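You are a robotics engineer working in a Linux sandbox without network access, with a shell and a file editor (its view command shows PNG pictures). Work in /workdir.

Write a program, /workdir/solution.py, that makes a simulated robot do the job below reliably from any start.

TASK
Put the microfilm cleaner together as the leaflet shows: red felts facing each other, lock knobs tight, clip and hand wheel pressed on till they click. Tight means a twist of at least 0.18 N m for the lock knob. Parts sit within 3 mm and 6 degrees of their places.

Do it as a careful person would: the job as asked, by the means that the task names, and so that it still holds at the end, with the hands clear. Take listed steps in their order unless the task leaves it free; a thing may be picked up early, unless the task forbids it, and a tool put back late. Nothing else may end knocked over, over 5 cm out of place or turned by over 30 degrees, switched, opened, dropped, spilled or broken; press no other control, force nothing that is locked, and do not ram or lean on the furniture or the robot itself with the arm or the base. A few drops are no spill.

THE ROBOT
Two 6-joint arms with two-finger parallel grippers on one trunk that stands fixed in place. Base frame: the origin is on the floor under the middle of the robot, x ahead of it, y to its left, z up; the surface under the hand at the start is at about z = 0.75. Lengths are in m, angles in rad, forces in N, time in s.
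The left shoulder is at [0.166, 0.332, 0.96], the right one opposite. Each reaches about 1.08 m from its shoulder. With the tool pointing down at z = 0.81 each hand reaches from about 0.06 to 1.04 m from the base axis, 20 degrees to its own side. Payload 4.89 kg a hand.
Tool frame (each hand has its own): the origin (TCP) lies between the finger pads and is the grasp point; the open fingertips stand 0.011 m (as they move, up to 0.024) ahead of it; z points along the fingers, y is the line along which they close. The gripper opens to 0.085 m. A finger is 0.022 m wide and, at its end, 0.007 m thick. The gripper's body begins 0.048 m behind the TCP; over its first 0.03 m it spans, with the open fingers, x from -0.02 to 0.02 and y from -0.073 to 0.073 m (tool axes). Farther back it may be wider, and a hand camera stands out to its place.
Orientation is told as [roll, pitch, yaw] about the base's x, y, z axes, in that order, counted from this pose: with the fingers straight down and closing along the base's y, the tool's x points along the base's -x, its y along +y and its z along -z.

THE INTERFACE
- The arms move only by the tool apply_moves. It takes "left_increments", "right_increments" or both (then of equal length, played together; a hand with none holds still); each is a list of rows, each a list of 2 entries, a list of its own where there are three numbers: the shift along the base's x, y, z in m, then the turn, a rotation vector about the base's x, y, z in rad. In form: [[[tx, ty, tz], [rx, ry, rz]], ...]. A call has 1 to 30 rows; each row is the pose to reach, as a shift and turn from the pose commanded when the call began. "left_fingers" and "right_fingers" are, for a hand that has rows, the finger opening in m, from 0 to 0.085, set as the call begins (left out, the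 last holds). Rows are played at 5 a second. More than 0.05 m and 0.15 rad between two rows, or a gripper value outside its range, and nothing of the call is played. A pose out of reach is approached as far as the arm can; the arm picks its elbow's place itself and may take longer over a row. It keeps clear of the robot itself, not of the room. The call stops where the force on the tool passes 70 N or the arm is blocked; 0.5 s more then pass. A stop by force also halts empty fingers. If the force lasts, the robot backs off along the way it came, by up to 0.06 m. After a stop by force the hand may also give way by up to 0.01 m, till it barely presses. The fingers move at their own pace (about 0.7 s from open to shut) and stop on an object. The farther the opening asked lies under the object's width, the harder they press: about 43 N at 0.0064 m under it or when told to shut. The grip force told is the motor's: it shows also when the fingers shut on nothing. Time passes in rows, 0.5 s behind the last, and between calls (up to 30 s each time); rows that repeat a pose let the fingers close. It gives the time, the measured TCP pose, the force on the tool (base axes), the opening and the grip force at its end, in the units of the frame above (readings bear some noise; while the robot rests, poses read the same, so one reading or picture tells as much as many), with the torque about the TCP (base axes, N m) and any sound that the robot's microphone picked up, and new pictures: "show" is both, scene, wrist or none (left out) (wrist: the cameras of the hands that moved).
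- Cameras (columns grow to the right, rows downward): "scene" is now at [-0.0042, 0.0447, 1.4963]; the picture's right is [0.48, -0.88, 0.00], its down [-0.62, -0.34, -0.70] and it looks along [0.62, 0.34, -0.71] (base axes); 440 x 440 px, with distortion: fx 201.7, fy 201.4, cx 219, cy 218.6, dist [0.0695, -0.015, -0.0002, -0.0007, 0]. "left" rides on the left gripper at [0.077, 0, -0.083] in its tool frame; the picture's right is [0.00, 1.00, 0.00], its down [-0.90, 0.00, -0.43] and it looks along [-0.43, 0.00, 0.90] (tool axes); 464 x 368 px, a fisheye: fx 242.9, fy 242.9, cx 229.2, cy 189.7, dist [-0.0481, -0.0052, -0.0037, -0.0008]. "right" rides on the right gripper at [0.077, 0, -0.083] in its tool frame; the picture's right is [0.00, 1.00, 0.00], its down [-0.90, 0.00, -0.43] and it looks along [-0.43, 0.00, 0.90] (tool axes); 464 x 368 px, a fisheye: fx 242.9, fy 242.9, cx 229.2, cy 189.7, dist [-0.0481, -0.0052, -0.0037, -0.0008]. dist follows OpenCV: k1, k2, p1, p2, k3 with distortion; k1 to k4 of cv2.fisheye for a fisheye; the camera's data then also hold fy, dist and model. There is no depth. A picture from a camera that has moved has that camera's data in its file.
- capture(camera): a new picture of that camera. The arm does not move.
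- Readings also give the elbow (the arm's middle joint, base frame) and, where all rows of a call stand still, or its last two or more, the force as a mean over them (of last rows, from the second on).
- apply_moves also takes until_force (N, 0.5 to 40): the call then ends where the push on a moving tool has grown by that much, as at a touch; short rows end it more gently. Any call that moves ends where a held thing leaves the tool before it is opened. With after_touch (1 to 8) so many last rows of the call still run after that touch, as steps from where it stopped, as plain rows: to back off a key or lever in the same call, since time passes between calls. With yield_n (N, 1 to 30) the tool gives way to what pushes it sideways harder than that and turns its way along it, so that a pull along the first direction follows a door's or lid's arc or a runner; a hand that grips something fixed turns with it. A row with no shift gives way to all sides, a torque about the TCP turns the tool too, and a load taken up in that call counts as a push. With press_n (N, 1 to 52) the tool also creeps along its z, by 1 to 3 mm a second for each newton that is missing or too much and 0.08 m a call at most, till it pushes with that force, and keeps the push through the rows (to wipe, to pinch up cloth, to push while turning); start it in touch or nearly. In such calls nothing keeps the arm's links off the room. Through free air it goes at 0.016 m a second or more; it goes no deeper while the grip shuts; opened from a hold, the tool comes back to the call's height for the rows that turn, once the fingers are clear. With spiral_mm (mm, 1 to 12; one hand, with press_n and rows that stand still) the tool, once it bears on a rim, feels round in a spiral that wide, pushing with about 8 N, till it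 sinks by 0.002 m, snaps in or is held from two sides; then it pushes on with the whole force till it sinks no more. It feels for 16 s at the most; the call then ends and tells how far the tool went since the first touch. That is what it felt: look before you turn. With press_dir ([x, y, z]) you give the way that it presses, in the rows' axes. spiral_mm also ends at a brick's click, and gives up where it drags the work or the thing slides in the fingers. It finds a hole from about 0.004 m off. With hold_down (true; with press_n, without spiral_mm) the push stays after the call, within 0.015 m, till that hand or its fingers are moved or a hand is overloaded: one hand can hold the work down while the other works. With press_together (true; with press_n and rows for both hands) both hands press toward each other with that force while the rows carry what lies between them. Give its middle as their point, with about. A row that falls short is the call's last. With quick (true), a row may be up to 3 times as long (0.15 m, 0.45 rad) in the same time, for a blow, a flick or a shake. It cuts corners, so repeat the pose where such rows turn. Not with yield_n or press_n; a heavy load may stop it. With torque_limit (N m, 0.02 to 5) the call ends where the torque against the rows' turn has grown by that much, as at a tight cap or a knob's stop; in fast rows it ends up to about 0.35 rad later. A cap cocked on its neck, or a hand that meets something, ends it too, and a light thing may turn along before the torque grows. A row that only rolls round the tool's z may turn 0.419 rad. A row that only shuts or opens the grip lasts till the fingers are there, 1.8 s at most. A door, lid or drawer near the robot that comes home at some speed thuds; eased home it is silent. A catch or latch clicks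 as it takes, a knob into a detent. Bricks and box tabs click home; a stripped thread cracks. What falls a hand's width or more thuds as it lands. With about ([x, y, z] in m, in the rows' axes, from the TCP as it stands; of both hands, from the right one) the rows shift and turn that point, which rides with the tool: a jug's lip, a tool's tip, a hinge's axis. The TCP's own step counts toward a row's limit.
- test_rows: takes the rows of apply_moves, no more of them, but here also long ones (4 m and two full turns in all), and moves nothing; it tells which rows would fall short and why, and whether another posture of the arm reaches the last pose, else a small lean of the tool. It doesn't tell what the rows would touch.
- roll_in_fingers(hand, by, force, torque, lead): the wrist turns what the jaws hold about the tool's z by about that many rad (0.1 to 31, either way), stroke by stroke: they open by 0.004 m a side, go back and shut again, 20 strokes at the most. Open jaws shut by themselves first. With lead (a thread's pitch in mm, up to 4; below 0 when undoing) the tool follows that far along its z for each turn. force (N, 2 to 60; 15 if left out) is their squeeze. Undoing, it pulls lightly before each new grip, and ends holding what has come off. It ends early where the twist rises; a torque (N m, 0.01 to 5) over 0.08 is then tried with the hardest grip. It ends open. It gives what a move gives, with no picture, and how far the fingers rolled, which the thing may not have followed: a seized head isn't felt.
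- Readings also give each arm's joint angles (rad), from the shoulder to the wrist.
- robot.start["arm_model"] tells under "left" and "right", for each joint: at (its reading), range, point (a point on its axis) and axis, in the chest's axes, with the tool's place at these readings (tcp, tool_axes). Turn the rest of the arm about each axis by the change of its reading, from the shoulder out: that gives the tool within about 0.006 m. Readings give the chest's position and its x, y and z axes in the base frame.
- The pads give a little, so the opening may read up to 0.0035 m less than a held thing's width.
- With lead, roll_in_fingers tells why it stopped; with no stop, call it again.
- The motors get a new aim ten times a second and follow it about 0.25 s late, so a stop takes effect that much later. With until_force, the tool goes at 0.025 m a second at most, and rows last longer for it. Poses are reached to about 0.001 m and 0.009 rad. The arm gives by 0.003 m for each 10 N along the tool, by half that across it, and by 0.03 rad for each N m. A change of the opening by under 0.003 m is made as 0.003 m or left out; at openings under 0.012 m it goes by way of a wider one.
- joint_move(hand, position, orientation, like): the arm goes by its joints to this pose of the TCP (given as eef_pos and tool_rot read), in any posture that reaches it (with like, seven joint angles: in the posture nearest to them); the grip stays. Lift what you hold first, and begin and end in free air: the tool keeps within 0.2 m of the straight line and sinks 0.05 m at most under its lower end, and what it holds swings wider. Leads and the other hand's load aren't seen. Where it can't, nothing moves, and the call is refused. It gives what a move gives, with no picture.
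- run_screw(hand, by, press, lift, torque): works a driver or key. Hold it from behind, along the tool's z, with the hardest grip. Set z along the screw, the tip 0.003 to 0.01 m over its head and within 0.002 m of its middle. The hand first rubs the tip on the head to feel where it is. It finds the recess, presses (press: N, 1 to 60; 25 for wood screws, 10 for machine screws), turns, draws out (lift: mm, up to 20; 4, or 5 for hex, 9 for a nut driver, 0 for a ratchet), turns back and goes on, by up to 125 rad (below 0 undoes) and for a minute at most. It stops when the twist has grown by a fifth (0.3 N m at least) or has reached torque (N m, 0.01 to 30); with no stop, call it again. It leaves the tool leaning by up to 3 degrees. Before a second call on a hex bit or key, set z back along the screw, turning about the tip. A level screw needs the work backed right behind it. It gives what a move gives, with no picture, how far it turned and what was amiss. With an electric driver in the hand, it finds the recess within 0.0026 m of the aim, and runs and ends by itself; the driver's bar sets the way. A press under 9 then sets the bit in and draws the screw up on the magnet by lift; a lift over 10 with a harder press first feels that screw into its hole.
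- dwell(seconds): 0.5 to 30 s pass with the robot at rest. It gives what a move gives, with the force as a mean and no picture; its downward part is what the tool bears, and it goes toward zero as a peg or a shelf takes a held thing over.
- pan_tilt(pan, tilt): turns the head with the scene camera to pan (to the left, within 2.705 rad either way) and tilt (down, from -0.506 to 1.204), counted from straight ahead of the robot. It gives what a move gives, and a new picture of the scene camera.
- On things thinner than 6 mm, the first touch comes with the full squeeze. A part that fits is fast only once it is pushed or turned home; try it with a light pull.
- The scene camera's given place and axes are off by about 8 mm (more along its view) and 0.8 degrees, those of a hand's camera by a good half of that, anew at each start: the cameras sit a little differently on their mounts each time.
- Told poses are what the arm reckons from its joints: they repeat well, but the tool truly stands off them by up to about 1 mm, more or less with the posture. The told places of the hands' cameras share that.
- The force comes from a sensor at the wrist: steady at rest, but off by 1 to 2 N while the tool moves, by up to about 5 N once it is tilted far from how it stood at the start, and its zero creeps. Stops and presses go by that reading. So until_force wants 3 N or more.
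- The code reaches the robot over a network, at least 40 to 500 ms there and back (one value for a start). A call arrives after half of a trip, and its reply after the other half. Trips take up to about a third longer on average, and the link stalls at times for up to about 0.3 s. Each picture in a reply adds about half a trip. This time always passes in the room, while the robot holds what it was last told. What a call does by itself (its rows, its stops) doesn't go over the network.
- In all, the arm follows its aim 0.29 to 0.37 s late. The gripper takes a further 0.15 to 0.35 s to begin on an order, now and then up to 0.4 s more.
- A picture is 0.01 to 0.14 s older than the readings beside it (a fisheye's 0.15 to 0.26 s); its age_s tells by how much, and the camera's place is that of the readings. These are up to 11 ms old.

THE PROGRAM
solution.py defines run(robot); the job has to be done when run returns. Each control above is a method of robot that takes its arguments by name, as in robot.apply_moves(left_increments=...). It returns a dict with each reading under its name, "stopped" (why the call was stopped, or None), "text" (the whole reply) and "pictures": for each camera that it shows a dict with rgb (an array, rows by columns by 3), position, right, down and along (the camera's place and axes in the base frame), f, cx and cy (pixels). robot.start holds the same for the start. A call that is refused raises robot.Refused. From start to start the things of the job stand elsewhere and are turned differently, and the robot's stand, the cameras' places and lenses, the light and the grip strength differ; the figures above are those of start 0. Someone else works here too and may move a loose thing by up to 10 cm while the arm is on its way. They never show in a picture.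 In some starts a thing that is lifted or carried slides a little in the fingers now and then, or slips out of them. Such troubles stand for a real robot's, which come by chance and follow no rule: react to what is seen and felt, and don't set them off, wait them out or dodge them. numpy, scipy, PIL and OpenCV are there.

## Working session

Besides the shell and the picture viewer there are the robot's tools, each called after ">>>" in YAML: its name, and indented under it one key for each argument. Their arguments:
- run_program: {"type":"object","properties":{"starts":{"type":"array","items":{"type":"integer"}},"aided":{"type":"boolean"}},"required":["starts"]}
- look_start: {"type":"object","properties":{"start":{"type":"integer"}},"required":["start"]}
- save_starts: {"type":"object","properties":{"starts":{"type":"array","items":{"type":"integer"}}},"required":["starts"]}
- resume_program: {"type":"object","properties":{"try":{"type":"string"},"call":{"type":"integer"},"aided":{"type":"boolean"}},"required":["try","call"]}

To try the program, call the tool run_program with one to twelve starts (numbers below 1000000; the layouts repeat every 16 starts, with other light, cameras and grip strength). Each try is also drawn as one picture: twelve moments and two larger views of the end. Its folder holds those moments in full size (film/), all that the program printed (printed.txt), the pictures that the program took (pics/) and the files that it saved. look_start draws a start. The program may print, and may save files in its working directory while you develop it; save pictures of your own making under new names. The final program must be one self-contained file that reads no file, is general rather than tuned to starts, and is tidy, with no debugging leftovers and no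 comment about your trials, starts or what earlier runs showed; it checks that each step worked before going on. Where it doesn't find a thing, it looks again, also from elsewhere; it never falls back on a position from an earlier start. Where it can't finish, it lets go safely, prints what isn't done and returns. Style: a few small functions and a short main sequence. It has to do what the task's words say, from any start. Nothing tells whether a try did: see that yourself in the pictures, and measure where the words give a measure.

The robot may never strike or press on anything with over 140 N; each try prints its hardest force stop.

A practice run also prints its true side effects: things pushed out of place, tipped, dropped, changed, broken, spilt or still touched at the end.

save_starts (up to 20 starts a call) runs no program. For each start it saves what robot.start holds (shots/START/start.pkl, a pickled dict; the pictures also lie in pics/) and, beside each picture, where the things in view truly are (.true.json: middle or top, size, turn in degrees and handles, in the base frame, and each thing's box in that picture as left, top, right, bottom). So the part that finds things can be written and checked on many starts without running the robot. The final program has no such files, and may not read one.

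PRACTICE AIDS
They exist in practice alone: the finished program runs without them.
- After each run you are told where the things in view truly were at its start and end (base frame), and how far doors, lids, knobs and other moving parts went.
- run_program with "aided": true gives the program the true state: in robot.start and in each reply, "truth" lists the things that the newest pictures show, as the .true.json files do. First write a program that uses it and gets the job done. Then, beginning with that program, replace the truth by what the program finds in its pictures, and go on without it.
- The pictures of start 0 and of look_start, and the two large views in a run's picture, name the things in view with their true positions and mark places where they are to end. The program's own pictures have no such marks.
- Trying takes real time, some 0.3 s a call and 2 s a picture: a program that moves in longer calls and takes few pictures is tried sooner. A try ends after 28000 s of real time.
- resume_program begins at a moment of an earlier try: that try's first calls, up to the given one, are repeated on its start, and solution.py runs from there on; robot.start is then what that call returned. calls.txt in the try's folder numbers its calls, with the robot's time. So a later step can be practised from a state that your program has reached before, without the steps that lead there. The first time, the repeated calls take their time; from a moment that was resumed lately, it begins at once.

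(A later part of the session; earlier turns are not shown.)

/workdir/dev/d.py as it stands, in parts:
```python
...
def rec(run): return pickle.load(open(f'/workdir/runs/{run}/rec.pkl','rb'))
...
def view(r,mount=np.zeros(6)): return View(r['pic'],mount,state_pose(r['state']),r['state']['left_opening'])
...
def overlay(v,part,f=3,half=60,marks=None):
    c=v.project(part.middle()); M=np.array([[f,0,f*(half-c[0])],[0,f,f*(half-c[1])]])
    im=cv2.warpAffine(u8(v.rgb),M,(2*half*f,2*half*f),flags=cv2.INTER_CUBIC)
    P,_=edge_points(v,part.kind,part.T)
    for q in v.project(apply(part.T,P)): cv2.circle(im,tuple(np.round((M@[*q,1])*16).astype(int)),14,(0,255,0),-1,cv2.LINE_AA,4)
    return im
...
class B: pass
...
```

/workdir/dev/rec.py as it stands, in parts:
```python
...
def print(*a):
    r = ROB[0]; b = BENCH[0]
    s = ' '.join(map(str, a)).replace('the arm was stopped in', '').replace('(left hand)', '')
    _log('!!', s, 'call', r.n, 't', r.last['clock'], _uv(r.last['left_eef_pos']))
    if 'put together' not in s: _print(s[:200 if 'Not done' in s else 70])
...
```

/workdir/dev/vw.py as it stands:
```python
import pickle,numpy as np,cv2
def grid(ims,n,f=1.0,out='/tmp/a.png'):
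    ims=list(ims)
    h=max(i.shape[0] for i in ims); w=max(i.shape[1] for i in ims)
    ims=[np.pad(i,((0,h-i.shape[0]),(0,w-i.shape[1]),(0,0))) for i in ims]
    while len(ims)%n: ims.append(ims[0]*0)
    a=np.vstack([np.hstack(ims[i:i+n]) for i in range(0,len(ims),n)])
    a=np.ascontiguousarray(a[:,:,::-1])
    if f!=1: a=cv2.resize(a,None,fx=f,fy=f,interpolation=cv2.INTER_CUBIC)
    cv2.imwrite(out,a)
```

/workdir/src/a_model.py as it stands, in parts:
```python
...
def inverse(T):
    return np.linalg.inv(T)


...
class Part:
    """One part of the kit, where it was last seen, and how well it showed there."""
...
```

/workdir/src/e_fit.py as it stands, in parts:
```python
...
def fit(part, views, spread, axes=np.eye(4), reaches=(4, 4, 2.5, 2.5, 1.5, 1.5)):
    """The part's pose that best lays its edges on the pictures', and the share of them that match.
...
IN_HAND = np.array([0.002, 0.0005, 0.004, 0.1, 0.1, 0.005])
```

>>> run_program:
  starts: [64,65,66,67]
  aided: true

```text
start 64: the program ran to its end; ended at 744 s after 428 calls; force stops 0; side effects: none; picture: runs/013_start64/film.png
truly, at the start (base frame, m): film platter middle [0.908, 0.858, 0.769], turned 105.0 degrees; film platter middle [0.75, 0.143, 0.769], turned -54.0 degrees; film roll middle [0.491, 0.044, 0.767], turned 169.0 degrees; empty core middle [0.66, 0.8, 0.767], turned -84.0 degrees; guide roller middle [0.633, 0.858, 0.77], turned -70.0 degrees; dust roller middle [0.574, 0.742, 0.769], turned -138.0 degrees; felt pad block middle [0.661, 0.04, 0.77], turned 31.0 degrees; felt pad block middle [0.573, 0.225, 0.77], turned 165.0 degrees; lock knob middle [0.919, 0.723, 0.759], turned -88.0 degrees; lock knob middle [0.432, 0.191, 0.759], turned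 -23.0 degrees; pad clip middle [0.749, 0.744, 0.756], turned -78.0 degrees; hand wheel middle [0.926, 0.13, 0.77], turned -61.0 degrees
truly, at the end (base frame, m): film platter middle [0.693, 0.365, 0.802], turned 90.0 degrees; film platter middle [0.692, 0.535, 0.802], turned 0.0 degrees; film roll middle [0.692, 0.536, 0.803], turned -146.0 degrees; empty core middle [0.693, 0.365, 0.803], turned -138.0 degrees; guide roller middle [0.606, 0.38, 0.803], turned -11.0 degrees; dust roller middle [0.606, 0.56, 0.802], turned -174.0 degrees; felt pad block middle [0.595, 0.455, 0.8], turned -91.0 degrees; felt pad block middle [0.616, 0.455, 0.8], turned 90.0 degrees; lock knob middle [0.693, 0.535, 0.831], turned 92.0 degrees; lock knob middle [0.693, 0.365, 0.831], turned 115.0 degrees; pad clip middle [0.606, 0.455, 0.827], turned -90.0 degrees; hand wheel middle [0.606, 0.324, 0.803], turned -92.0 degrees; cleaner deck middle [0.66, 0.45, 0.79], turned -90.0 degrees; leaflet middle [0.879, 0.45, 0.883], turned -90.0 degrees
truly, parts that move: lamp three post turns from -25 (shut) to 25 (open) degrees: 0 at the start, 0 to 0 on the way, 0 at the end; lamp three shade turns from -50 (shut) to 50 (open) degrees: 0 at the start, 0 to 0 on the way, 0 at the end

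start 65: the program ran to its end; ended at 655 s after 347 calls; force stops 0; side effects: none; picture: runs/013_start65/film.png
truly, at the start (base frame, m): film platter middle [0.413, 0.614, 0.769], turned 2.0 degrees; film platter middle [0.612, -0.071, 0.769], turned -86.0 degrees; film roll middle [0.766, -0.063, 0.767], turned -51.0 degrees; empty core middle [0.644, 0.568, 0.767], turned 101.0 degrees; guide roller middle [0.853, 0.641, 0.77], turned -143.0 degrees; dust roller middle [0.763, 0.755, 0.769], turned 7.0 degrees; felt pad block middle [0.435, 0.097, 0.77], turned -23.0 degrees; felt pad block middle [0.718, 0.028, 0.77], turned -7.0 degrees; lock knob middle [0.63, 0.693, 0.759], turned -117.0 degrees; lock knob middle [0.578, -0.181, 0.759], turned -143.0 degrees; pad clip middle [0.751, 0.606, 0.756], turned 41.0 degrees; hand wheel middle [0.637, 0.084, 0.77], turned -160.0 degrees; cleaner deck middle [0.61, 0.3, 0.79], turned -90.0 degrees; leaflet middle [0.816, 0.294, 0.883], turned -89.0 degrees
truly, at the end (base frame, m): film platter middle [0.643, 0.385, 0.802], turned 0.0 degrees; film platter middle [0.643, 0.215, 0.802], turned -91.0 degrees; film roll middle [0.643, 0.385, 0.803], turned -27.0 degrees; empty core middle [0.643, 0.215, 0.803], turned 89.0 degrees; guide roller middle [0.556, 0.231, 0.803], turned 111.0 degrees; dust roller middle [0.556, 0.411, 0.802], turned -43.0 degrees; felt pad block middle [0.567, 0.306, 0.8], turned 90.0 degrees; felt pad block middle [0.546, 0.305, 0.8], turned -90.0 degrees; lock knob middle [0.643, 0.385, 0.831], turned -29.0 degrees; lock knob middle [0.643, 0.215, 0.831], turned -19.0 degrees; pad clip middle [0.556, 0.305, 0.827], turned 90.0 degrees; hand wheel middle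 [0.556, 0.174, 0.803], turned -93.0 degrees; cleaner deck middle [0.61, 0.3, 0.79], turned -90.0 degrees; leaflet middle [0.816, 0.294, 0.883], turned -89.0 degrees
truly, parts that move: lamp three post turns from -25 (shut) to 25 (open) degrees: 0 at the start, 0 to 0 on the way, 0 at the end; lamp three shade turns from -50 (shut) to 50 (open) degrees: 0 at the start, 0 to 0 on the way, 0 at the end

start 66: the program ran to its end; ended at 741 s after 345 calls; force stops 0; side effects: none; picture: runs/013_start66/film.png
truly, at the start (base frame, m): film platter middle [0.635, 0.695, 0.769], turned -97.0 degrees; film platter middle [0.788, -0.007, 0.769], turned 1.0 degrees; film roll middle [0.666, -0.015, 0.767], turned 18.0 degrees; empty core middle [0.478, 0.822, 0.767], turned -37.0 degrees; guide roller middle [0.661, 0.828, 0.77], turned -112.0 degrees; dust roller middle [0.893, 0.731, 0.769], turned 58.0 degrees; felt pad block middle [0.509, -0.004, 0.77], turned -22.0 degrees; felt pad block middle [0.656, 0.168, 0.77], turned 173.0 degrees; lock knob middle [0.465, 0.603, 0.759], turned 72.0 degrees; lock knob middle [0.588, 0.179, 0.759], turned 143.0 degrees; pad clip middle [0.52, 0.715, 0.756], turned -46.0 degrees; hand wheel middle [0.659, 0.076, 0.77], turned -157.0 degrees
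truly, at the end (base frame, m): film platter middle [0.643, 0.485, 0.802], turned -90.0 degrees; film platter middle [0.643, 0.315, 0.802], turned 0.0 degrees; film roll middle [0.642, 0.485, 0.803], turned 73.0 degrees; empty core middle [0.643, 0.315, 0.803], turned -103.0 degrees; guide roller middle [0.556, 0.33, 0.803], turned -55.0 degrees; dust roller middle [0.556, 0.51, 0.802], turned 52.0 degrees; felt pad block middle [0.545, 0.405, 0.8], turned -90.0 degrees; felt pad block middle [0.567, 0.405, 0.8], turned 90.0 degrees; lock knob middle [0.643, 0.485, 0.831], turned 144.0 degrees; lock knob middle [0.643, 0.315, 0.831], turned -108.0 degrees; pad clip middle [0.556, 0.405, 0.827], turned -90.0 degrees; hand wheel middle [0.556, 0.274, 0.803], turned -90.0 degrees; cleaner deck middle [0.61, 0.4, 0.79], turned -90.0 degrees; leaflet middle [0.829, 0.4, 0.883], turned -90.0 degrees
truly, parts that move: lamp three post turns from -25 (shut) to 25 (open) degrees: 0 at the start, 0 to 0 on the way, 0 at the end; lamp three shade turns from -50 (shut) to 50 (open) degrees: 0 at the start, 0 to 0 on the way, 0 at the end

start 67: the program ran to its end; ended at 723 s after 378 calls; force stops 0; side effects: none; picture: runs/013_start67/film.png
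truly, at the start (base frame, m): film platter middle [0.677, 0.724, 0.769], turned -120.0 degrees; film platter middle [0.683, 0.098, 0.769], turned -63.0 degrees; film roll middle [0.447, 0.3, 0.767], turned 128.0 degrees; empty core middle [0.433, 0.54, 0.767], turned -177.0 degrees; guide roller middle [0.47, 0.786, 0.77], turned -153.0 degrees; dust roller middle [0.663, 0.86, 0.769], turned -171.0 degrees; felt pad block middle [0.886, 0.131, 0.77], turned 104.0 degrees; felt pad block middle [0.685, -0.048, 0.77], turned -4.0 degrees; lock knob middle [0.875, 0.665, 0.759], turned -164.0 degrees; lock knob middle [0.825, -0.011, 0.759], turned -142.0 degrees; pad clip middle [0.76, 0.906, 0.756], turned -139.0 degrees; hand wheel middle [0.571, 0.021, 0.77], turned -10.0 degrees; cleaner deck middle [0.61, 0.4, 0.79], turned -90.0 degrees; leaflet middle [0.829, 0.4, 0.883], turned -90.0 degrees
truly, at the end (base frame, m): film platter middle [0.643, 0.485, 0.802], turned 180.0 degrees; film platter middle [0.643, 0.315, 0.802], turned 0.0 degrees; film roll middle [0.642, 0.485, 0.803], turned 171.0 degrees; empty core middle [0.643, 0.315, 0.803], turned 142.0 degrees; guide roller middle [0.556, 0.33, 0.803], turned -115.0 degrees; dust roller middle [0.556, 0.51, 0.802], turned 177.0 degrees; felt pad block middle [0.566, 0.405, 0.8], turned 90.0 degrees; felt pad block middle [0.545, 0.405, 0.8], turned -90.0 degrees; lock knob middle [0.643, 0.485, 0.831], turned 46.0 degrees; lock knob middle [0.643, 0.315, 0.831], turned 12.0 degrees; pad clip middle [0.556, 0.405, 0.827], turned -90.0 degrees; hand wheel middle [0.556, 0.274, 0.803], turned -90.0 degrees; cleaner deck middle [0.61, 0.4, 0.79], turned -90.0 degrees; leaflet middle [0.829, 0.4, 0.883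], turned -90.0 degrees
truly, parts that move: lamp three post turns from -25 (shut) to 25 (open) degrees: 0 at the start, 0 to 0 on the way, 0 at the end; lamp three shade turns from -50 (shut) to 50 (open) degrees: 0 at the start, 0 to 0 on the way, 0 at the end
```

```bash
cd /workdir && cat runs/013_start6[4-7]/printed.txt; cat runs/013_start64/log.txt | cut -c1-130 | head -120; grep -h "twist\|SLID\|force\|!!\|END\|lower F" runs/013_start6[5-7]/log.txt | cut -c1-150
```

```text
calibrated [ 1.7 -2.4 -2.8 -7.  -2.6  0.9] 0.54
film platter t 50.5 call 32 #14 spot [253. 408. -10.] -> [249. 408. -11.] views 1 | true [-1.7 -0.6 -0.4] tilt 0/0 dyaw -3.5 loose
    ferry 0.3 0.3 [-130.  450.  -30.]
    measure 0.76  | true [-1.3 -0.4 -0.8] tilt 0/0 dyaw 0.3
    measure 0.78  | true [-1.1 -0.5 -1. ] tilt 0/0 dyaw 0.7
    load 0.83 #17   | true [-0.9 -0.1 -0.4] tilt 0/0 dyaw 1.2
film platter t 78.3 call 46 #18 spot [  91. -309.  -10.] -> [  90. -307.  -10.] views 1 | true [ 0.2 -0.6 -1.1] tilt 0/0 dyaw 5.8 
    measure 0.75  | true [ 0.2 -0.5 -1.4] tilt 0/0 dyaw 1.0
    measure 0.77  | true [ 0.2 -0.6 -1.6] tilt 0/0 dyaw 0.6
    load 0.87 #21   | true [-0.1 -0.  -1.1] tilt 0/0 dyaw 0.7
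    lower True [-0.   0.   0.7] call 57
    sits True 0.66 #22  | true [-0.2 -0.6 -1. ] tilt 0/0 dyaw 0.9
film platter t 106.1 call 63 #23 spot [-130.  450.  -11.] -> [-130.  449.  -10.] views 1 | true [-0.5 -0.2 -1.1] tilt 0/0 dyaw -1.
    measure 0.73  | true [-0.9 -1.1 -1.5] tilt 0/0 dyaw 0.3
    measure 0.76  | true [-0.8 -1.  -1.8] tilt 0/0 dyaw 0.5
    load 0.89 #26   | true [-0.3 -0.5 -1.3] tilt 0/0 dyaw 0.8
    lower True [ 0.4 -0.1  0.9] call 74
    sits True 0.68 #27  | true [-0.1 -0.7 -1. ] tilt 0/0 dyaw -0.1
film roll t 135.6 call 80 #28 spot [-170. -406.  -12.] -> [-169. -406.  -13.] views 1 | true [-0.3 -0.4 -1. ] tilt 0/0 loose 9
    measure 0.8  | true [-0.1 -0.5 -0.8] tilt 0/0
    measure 0.81  | true [-0.2 -0.3 -0.9] tilt 0/0
    load 0.81 #31   | true [-0.1  0.1  0.2] tilt 0/0
    lower True [-0.   0.5  0. ] call 91
    sits True 0.82 #32  | true [-0.6  0.7 -1. ] tilt 0/0
empty core t 163.1 call 97 #33 spot [  1. 349. -12.] -> [  1. 349. -12.] views 1 | true [-0.1  0.2 -1.1] tilt 0/0 loose 8
    measure 0.94  | true [-0.4 -0.2 -1.7] tilt 0/0
    measure 0.93  | true [-0.2 -0.3 -2.1] tilt 0/0
    load 0.86 #36   | true [-0.3  0.2 -1.7] tilt 0/0
    lower True [-0.4 -0.5  1.6] call 108
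    sits True 0.89 #37  | true [-0.1 -0.7 -1. ] tilt 0/0
lock knob t 200.6 call 118 #40 spot [260. 273. -21.] -> [260. 273. -21.] views 3 | true [-0.9 -0.3 -0.1] tilt 0/0 loose 6
    ferry 0.45 0.45 [ 20. 240. -30.]
    measure 0.71  | true [-0.4 -0.4 -0.7] tilt 0/0
    measure 0.74  | true [-0.2 -0.6 -0.5] tilt 0/0
    load 0.84 #43 SLID [0.1 0.6 1.1] rot [ 0.  -0.4 -1.2]  | true [-0.  -1.2 -1.7] tilt 0/1
lock knob t 241.0 call 136 #46 spot [ 20. 240. -21.] -> [ 21. 240. -21.] views 3 | true [ 0.4 -0.3 -1.2] tilt 0/0 loose 7
    measure 0.71  | true [ 0.3 -0.8 -1.2] tilt 0/0
    measure 0.72  | true [ 0.4 -0.9 -1.4] tilt 0/0
    load 0.8 #49   | true [ 0.2  0.8 -1.4] tilt 1/0
    lower True [ 0.5 -0.2  0.2] call 147
    twist False [0.01, 0.08, 0.03] -0.3
    twist False [-0.33, -0.19, 0.08] -0.3
    twist True [-0.08, -0.1, 0.55] -0.05
    sits True 0.52 #50  | true [-0.1 -0.7 -0.7] tilt 0/0
lock knob t 358.1 call 203 #52 spot [-228. -258.  -21.] -> [-228. -258.  -21.] views 1 | true [-1.6  0.1 -0.3] tilt 0/0 loose 6
    measure 0.69  | true [-0.4 -1.3 -1.1] tilt 0/0
    measure 0.75  | true [-0.2 -1.1 -1.4] tilt 0/0
    load 0.68 #55   | true [-0.2  0.4 -2.4] tilt 0/0
    lower True [ 0.2 -0.5  0.6] call 214
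    twist False [-0.11, -0.02, 0.02] -0.3
    twist False [0.04, -0.06, -0.02] -0.3
    twist True [0.08, -0.11, 0.46] -0.1
    sits True 0.69 #56  | true [-0.1 -0.7 -0.7] tilt 0/0
felt pad block t 472.2 call 269 #57 spot [ -86. -225.  -10.] -> [ -87. -225.  -10.] views 1 | true [-0.3 -1.  -0.7] tilt 0/0 dyaw 
    measure 0.9  | true [-0.9 -0.2 -0.9] tilt 0/0 dyaw -0.0
    measure 0.87  | true [-0.9 -0.2 -0.9] tilt 0/0 dyaw 0.1
    load 0.76 #60   | true [-0.1 -0.3 -0. ] tilt 0/0 dyaw -0.3
    lower True [-0.  -0.1  0.2] call 282
    sits True 0.94 #61  | true [-0.4 -0.6 -0.6] tilt 0/0 dyaw -0.1
felt pad block t 511.3 call 292 #64 spot [   1. -410.  -10.] -> [   1. -410.  -10.] views 1 | true [ 0.7 -0.5 -1. ] tilt 0/0 dyaw 
    measure 0.87  | true [-0.7  0.9 -0.8] tilt 0/0 dyaw -0.1
    measure 0.85  | true [-0.4  0.8 -0.7] tilt 0/0 dyaw -0.5
    load 0.8 #67   | true [-0.4 -0.1 -0.1] tilt 0/0 dyaw -1.0
    lower True [-0.3  0.3  0.1] call 306
    sits True 0.86 #68  | true [-0.6 -0.5 -0.6] tilt 0/0 dyaw -1.1
    sits True 0.81 #68  | true [-0.4 -0.6 -0.6] tilt 0/0 dyaw -0.1
pad clip t 551.3 call 314 #70 spot [ 90. 294. -23.] -> [ 90. 294. -24.] views 1 | true [-0.6  1.1 -0.5] tilt 0/0 dyaw -0.2 loose 3
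    measure 0.85  | true [-0.6  0.3 -0.9] tilt 0/0 dyaw -0.4
    measure 0.88  | true [-0.5  0.1 -1.3] tilt 0/0 dyaw -0.4
    load 0.86 #73   | true [ 0.   0.4 -1.2] tilt 0/0 dyaw -0.1
    lower True [ 0.2 -0.3  0.4] call 325
   [heard] 582.1 snap
    sits True 0.82 #74  | true [-0.5 -0.  -0.5] tilt 0/0 dyaw -0.1
dust roller t 597.8 call 342 #77 spot [-90. 204. -10.] -> [-90. 205. -10.] views 3 | true [-0.8 -0.6 -1. ] tilt 0/0 loose 2
    measure 0.89  | true [-0.4  0.3 -1.1] tilt 0/0
    measure 0.9  | true [-0.4  0.2 -1.1] tilt 0/0
    load 0.94 #80   | true [-0.5  0.1 -0.5] tilt 0/0
    lower True [ 0.1 -0.1  0.1] call 353
    sits True 0.86 #81  | true [-0.2 -0.5 -1. ] tilt 0/0
guide roller t 627.8 call 361 #83 spot [-27. 407.  -9.] -> [-26. 408.  -9.] views 1 | true [-0.7  1.1 -1. ] tilt 0/0 loose 1
    measure 0.62  | true [-0.4 -0.  -1.4] tilt 0/0
    measure 0.53  | true [-0.1 -0.5 -1.1] tilt 0/0
    load 0.75 #86   | true [-0.1 -0.5 -0.4] tilt 1/0
    lower True [-0.2  0.1 -0.2] call 372
    sits True 0.63 #87  | true [-0.5  0.1 -1. ] tilt 0/0
hand wheel t 675.6 call 388 #93 spot [ 269. -321.  -10.] -> [ 266. -320.  -10.] views 1 | true [ 0.1 -0.8 -0.7] tilt 0/0 dyaw -4.5
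    ferry 0.15 0.15 [  80. -330.  -30.]
    measure 0.71  | true [ 0.1 -0.7 -0.9] tilt 0/0 dyaw -3.8
    measure 0.73  | true [ 0.3 -0.9 -1.2] tilt 0/0 dyaw -3.0
    load 0.76 #96 SLID [ 0.4  0.8 -1. ] rot [-0.1  0.8  0.6]  | true [ 0.7 -0.7 -0.7] tilt 0/1 dyaw -1.9
hand wheel t 702.5 call 404 #98 spot [  80. -330.  -10.] -> [  80. -331.  -10.] views 1 | true [-0.3  0.  -0.6] tilt 0/0 dyaw -4.5
    measure 0.73  | true [ 0.1 -0.1 -0.8] tilt 0/0 dyaw -3.8
    measure 0.73  | true [ 0.2 -0.3 -0.8] tilt 0/0 dyaw -2.2
    load 0.8 #101   | true [-0.3 -0.3 -0.4] tilt 0/0 dyaw -1.9
    lower True [ 0.1  0.2 -0.5] call 415
   [heard] 736.4 snap
    sits True 0.65 #102  | true [-0.5  0.2 -0.5] tilt 0/0 dyaw -2.1
!! The cleaner is put together. call 426 t 739.3 [ -55. -123.  107.]
END clock 743.6 cpu 33.7
    twist False [-0.04, -0.03, 0.04] -0.3
    twist True [-0.11, -0.04, 0.33] -0.3
    load 0.78 #44 SLID [-0.6 -0.  -0.8] rot [-0.  -0.8  0.2]  | true [0.4 0.3 0.3] tilt 0/1
    twist False [-0.29, -0.06, 0.08] -0.3
    twist True [-0.5, 0.27, 0.38] -0.05
    load 0.69 #71 SLID [ 2.2  0.5 -0.9] rot [-0.2  2.3 -1.9]  | true [-0.9 -1.3  0.3] tilt 0/2
    load 0.88 #77 SLID [ 0.7 -0.  -0.5] rot [ 0.1  1.5 -2.9]  | true [-0.8 -0.   0.8] tilt 0/1 dyaw -2.8
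   [force] 646.7 [-8.6, 3.9, 32.8] press_home do_step
!! The cleaner is put together. call 345 t 649.9 [ -54. -123.  107.]
END clock 654.6 cpu 22.3
    twist True [0.22, 0.05, 0.33] -0.2
    twist False [-0.01, -0.01, 0.03] -0.3
    twist True [0.1, -0.11, 0.41] -0.05
   [force] 550.9 [-8.7, -0.5, 34.5] press_home do_step
    load 0.97 #66 SLID [ 1.4  0.3 -1.2] rot [ 0.1 -1.2 -1.1]  | true [-1.3 -0.3  1.2] tilt 1/2
!! The cleaner is put together. call 343 t 734.9 [ -55. -123.  107.]
END clock 740.3 cpu 23.8
    twist False [0.0, -0.1, 0.03] -0.3
    twist True [-0.12, -0.16, 0.49] -0.05
    twist True [0.19, -0.14, 0.41] -0.25
    load 0.35 #53 SLID [-5.1  4.3  3.4] rot [ -2.8 -18.6  16.3]  | true [-0.8  2.7 -4.1] tilt 11/23 dyaw 14.1
    lower False [ 0.4 -0.8  6.3] call 250
    load 0.78 #82 SLID [-0.6 -0.2 -1.3] rot [ 0.1 -2.2 -1.1]  | true [1.3 0.3 1.2] tilt 0/3
   [force] 715.5 [-9.7, 1.3, 34.8] press_home do_step
!! The cleaner is put together. call 376 t 718.1 [ -54. -123.  107.]
END clock 722.8 cpu 28.5
```

View /workdir/runs/013_start65/film.png

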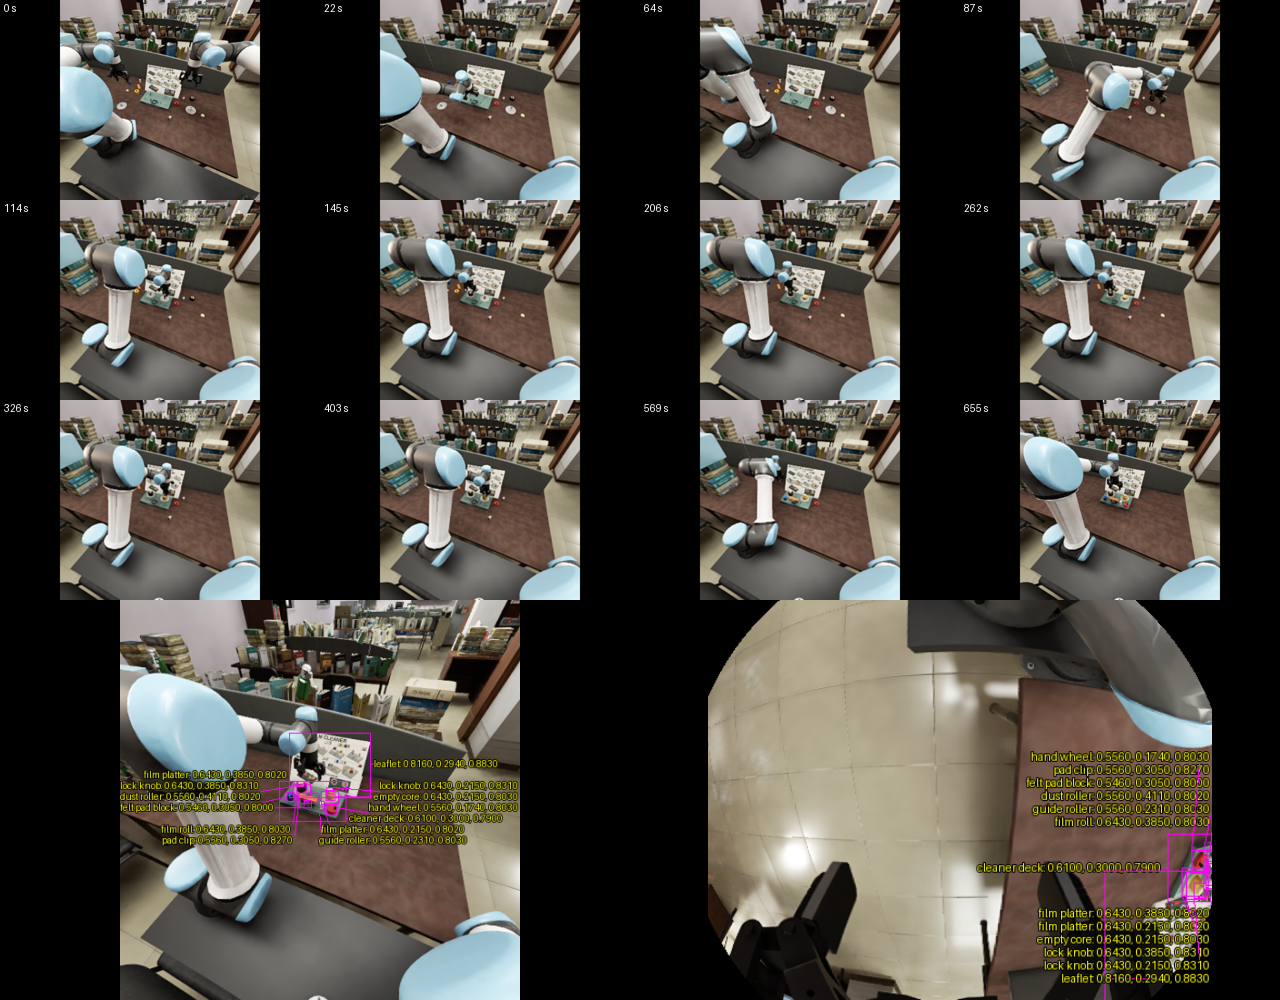

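```bash
cd /workdir && sed -n 190,200p runs/013_start64/calls.txt | cut -c1-170; cp solution.py /tmp/sol_dev.py; cat > solution.py <<'E'
def run(robot):
    print(robot.start['left_opening'], robot.start['left_ft_torque'])
    for k in range(24):
        r = robot.apply_moves(left_increments=[[[0,0,0],[0,0,-0.06]]]*2)
        print(r['left_ft_torque'][2], r.get('heard') or '', end='; ')
        if r.get('heard'): break
E
```

```text
190 341.1 s apply_moves
191 342.1 s apply_moves
192 343.4 s apply_moves
193 344.4 s apply_moves
194 346.1 s apply_moves
195 347.1 s apply_moves
196 348.4 s apply_moves
197 349.5 s apply_moves
198 351.1 s apply_moves
199 351.2 s capture
200 354.2 s apply_moves
```

>>> resume_program:
  try: "013_start64"
  call: 195

```text
start 64: the program ran to its end; ended at 374 s after 24 calls; force stops 0; side effects: fc knob0 is still touched; picture: runs/014_start64/film.png
truly, at the start (base frame, m): film platter middle [0.908, 0.858, 0.769], turned 105.0 degrees; film platter middle [0.75, 0.143, 0.769], turned -54.0 degrees; film roll middle [0.491, 0.044, 0.767], turned 169.0 degrees; empty core middle [0.66, 0.8, 0.767], turned -84.0 degrees; guide roller middle [0.633, 0.858, 0.77], turned -70.0 degrees; dust roller middle [0.574, 0.742, 0.769], turned -138.0 degrees; felt pad block middle [0.661, 0.04, 0.77], turned 31.0 degrees; felt pad block middle [0.573, 0.225, 0.77], turned 165.0 degrees; lock knob middle [0.919, 0.723, 0.759], turned -88.0 degrees; lock knob middle [0.432, 0.191, 0.759], turned -23.0 degrees; pad clip middle [0.749, 0.744, 0.756], turned -78.0 degrees; hand wheel middle [0.926, 0.13, 0.77], turned -61.0 degrees
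truly, at the end (base frame, m): film platter middle [0.693, 0.365, 0.802], turned 90.0 degrees; film platter middle [0.692, 0.535, 0.802], turned 0.0 degrees; film roll middle [0.692, 0.536, 0.803], turned -146.0 degrees; empty core middle [0.693, 0.365, 0.803], turned -138.0 degrees; guide roller middle [0.633, 0.858, 0.77], turned -70.0 degrees; dust roller middle [0.569, 0.655, 0.769], turned -150.0 degrees; felt pad block middle [0.661, 0.04, 0.77], turned 31.0 degrees; felt pad block middle [0.573, 0.225, 0.77], turned 165.0 degrees; lock knob middle [0.693, 0.535, 0.831], turned 73.0 degrees; lock knob middle [0.432, 0.191, 0.759], turned -23.0 degrees; pad clip middle [0.749, 0.744, 0.756], turned -78.0 degrees; hand wheel middle [0.926, 0.13, 0.77], turned -61.0 degrees; cleaner deck middle [0.66, 0.45, 0.79], turned -90.0 degrees; leaflet middle [0.879, 0.45, 0.883], turned -90.0 degrees; lamp three post middle [1.08, 0.6, 1.012], turned to 0.0 degrees (shut -25.0, open 25.0)
truly, parts that move: lamp three post turns from -25 (shut) to 25 (open) degrees: 0 at the start, 0 to 0 on the way, 0 at the end; lamp three shade turns from -50 (shut) to 50 (open) degrees: 0 at the start, 0 to 0 on the way, 0 at the end
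0.0301 [-0.08, -0.1, 0.55]
0.48 ; 0.45 ; 0.75 ; 0.81 ; 0.73 ; 0.72 ; 0.62 ; 0.56 ; 0.47 ; 0.49 ; 0.31 ; 0.26 ; 0.19 ; 0.11 ; 0.07 ; -0.08 ; 0.39 ; 0.8 ; 0.81 ; 0.65 ; 0.69 ; 0.59 ; 0.54 ; 0.25 ;
```

```bash
cd /workdir && cp /tmp/sol_dev.py solution.py && cat >> dev/d.py <<'E'

def bench_at(R,i):
    e=R['extra']; b=B(); b.deck,b.leaflet,b.divider,b.gains,b.mount=e['deck'],e['leaflet'],e['divider'],e['gains'],e['mount']
    r=R['rec'][i]; b.loose=[Part(n,T,s) for n,T,s in r['loose']]; b.fitted=[Part(n,T) for n,T in r['fitted']]
    return b,view(r,b.mount),r
E
grep -B3 -A4 "#53 SLID" runs/013_start67/log.txt | cut -c1-150
cat > dev/v3.py <<'E'
from d import *
ims=[]
for run,i in [('013_start67',53),('013_start67',54),('013_start65',77),('013_start65',71)]:
    R=rec(run); b,v,r=bench_at(R,i); n,_,G=r['target']; p=Part(n,v.hand@inverse(G))
    ims.append(overlay(v,p,2,75)); print(run,i,n,[t for t in r['truth'] if t['name']==n][0]['tilt'],fit(p,[v],IN_HAND,v.hand)[1])
sheet(ims,4)
E
python3 dev/v3.py
```

```text
    ferry 0.54 0.54 [ -70. -240.  -29.]
    measure 0.75  | true [ 1.   1.5 -0.8] tilt 0/0 dyaw 0.3
    measure 0.71  | true [ 1.   1.3 -0.9] tilt 0/0 dyaw -0.4
    load 0.35 #53 SLID [-5.1  4.3  3.4] rot [ -2.8 -18.6  16.3]  | true [-0.8  2.7 -4.1] tilt 11/23 dyaw 14.1
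felt pad block t 448.8 call 237 #54 spot [ -70. -240.   -9.] -> [ -60. -240.  -10.] views 1 | true [0.2 1.1 0.4] tilt 0/0 dyaw 1.1 loose 6
    measure 0.86  | true [0.5 0.7 0.1] tilt 0/0 dyaw 0.0
    measure 0.85  | true [ 0.7  0.7 -0. ] tilt 0/0 dyaw 0.4
    load 0.81 #57   | true [0.2 0.3 0.5] tilt 0/0 dyaw -0.2
013_start67 53 felt pad block 11 0.40350877192982454Traceback (most recent call last):
  File "/workdir/dev/v3.py", line 4, in <module>
    R=rec(run); b,v,r=bench_at(R,i); n,_,G=r['target']; p=Part(n,v.hand@inverse(G))
                                     ^^^^^
TypeError: cannot unpack non-iterable NoneType object
```

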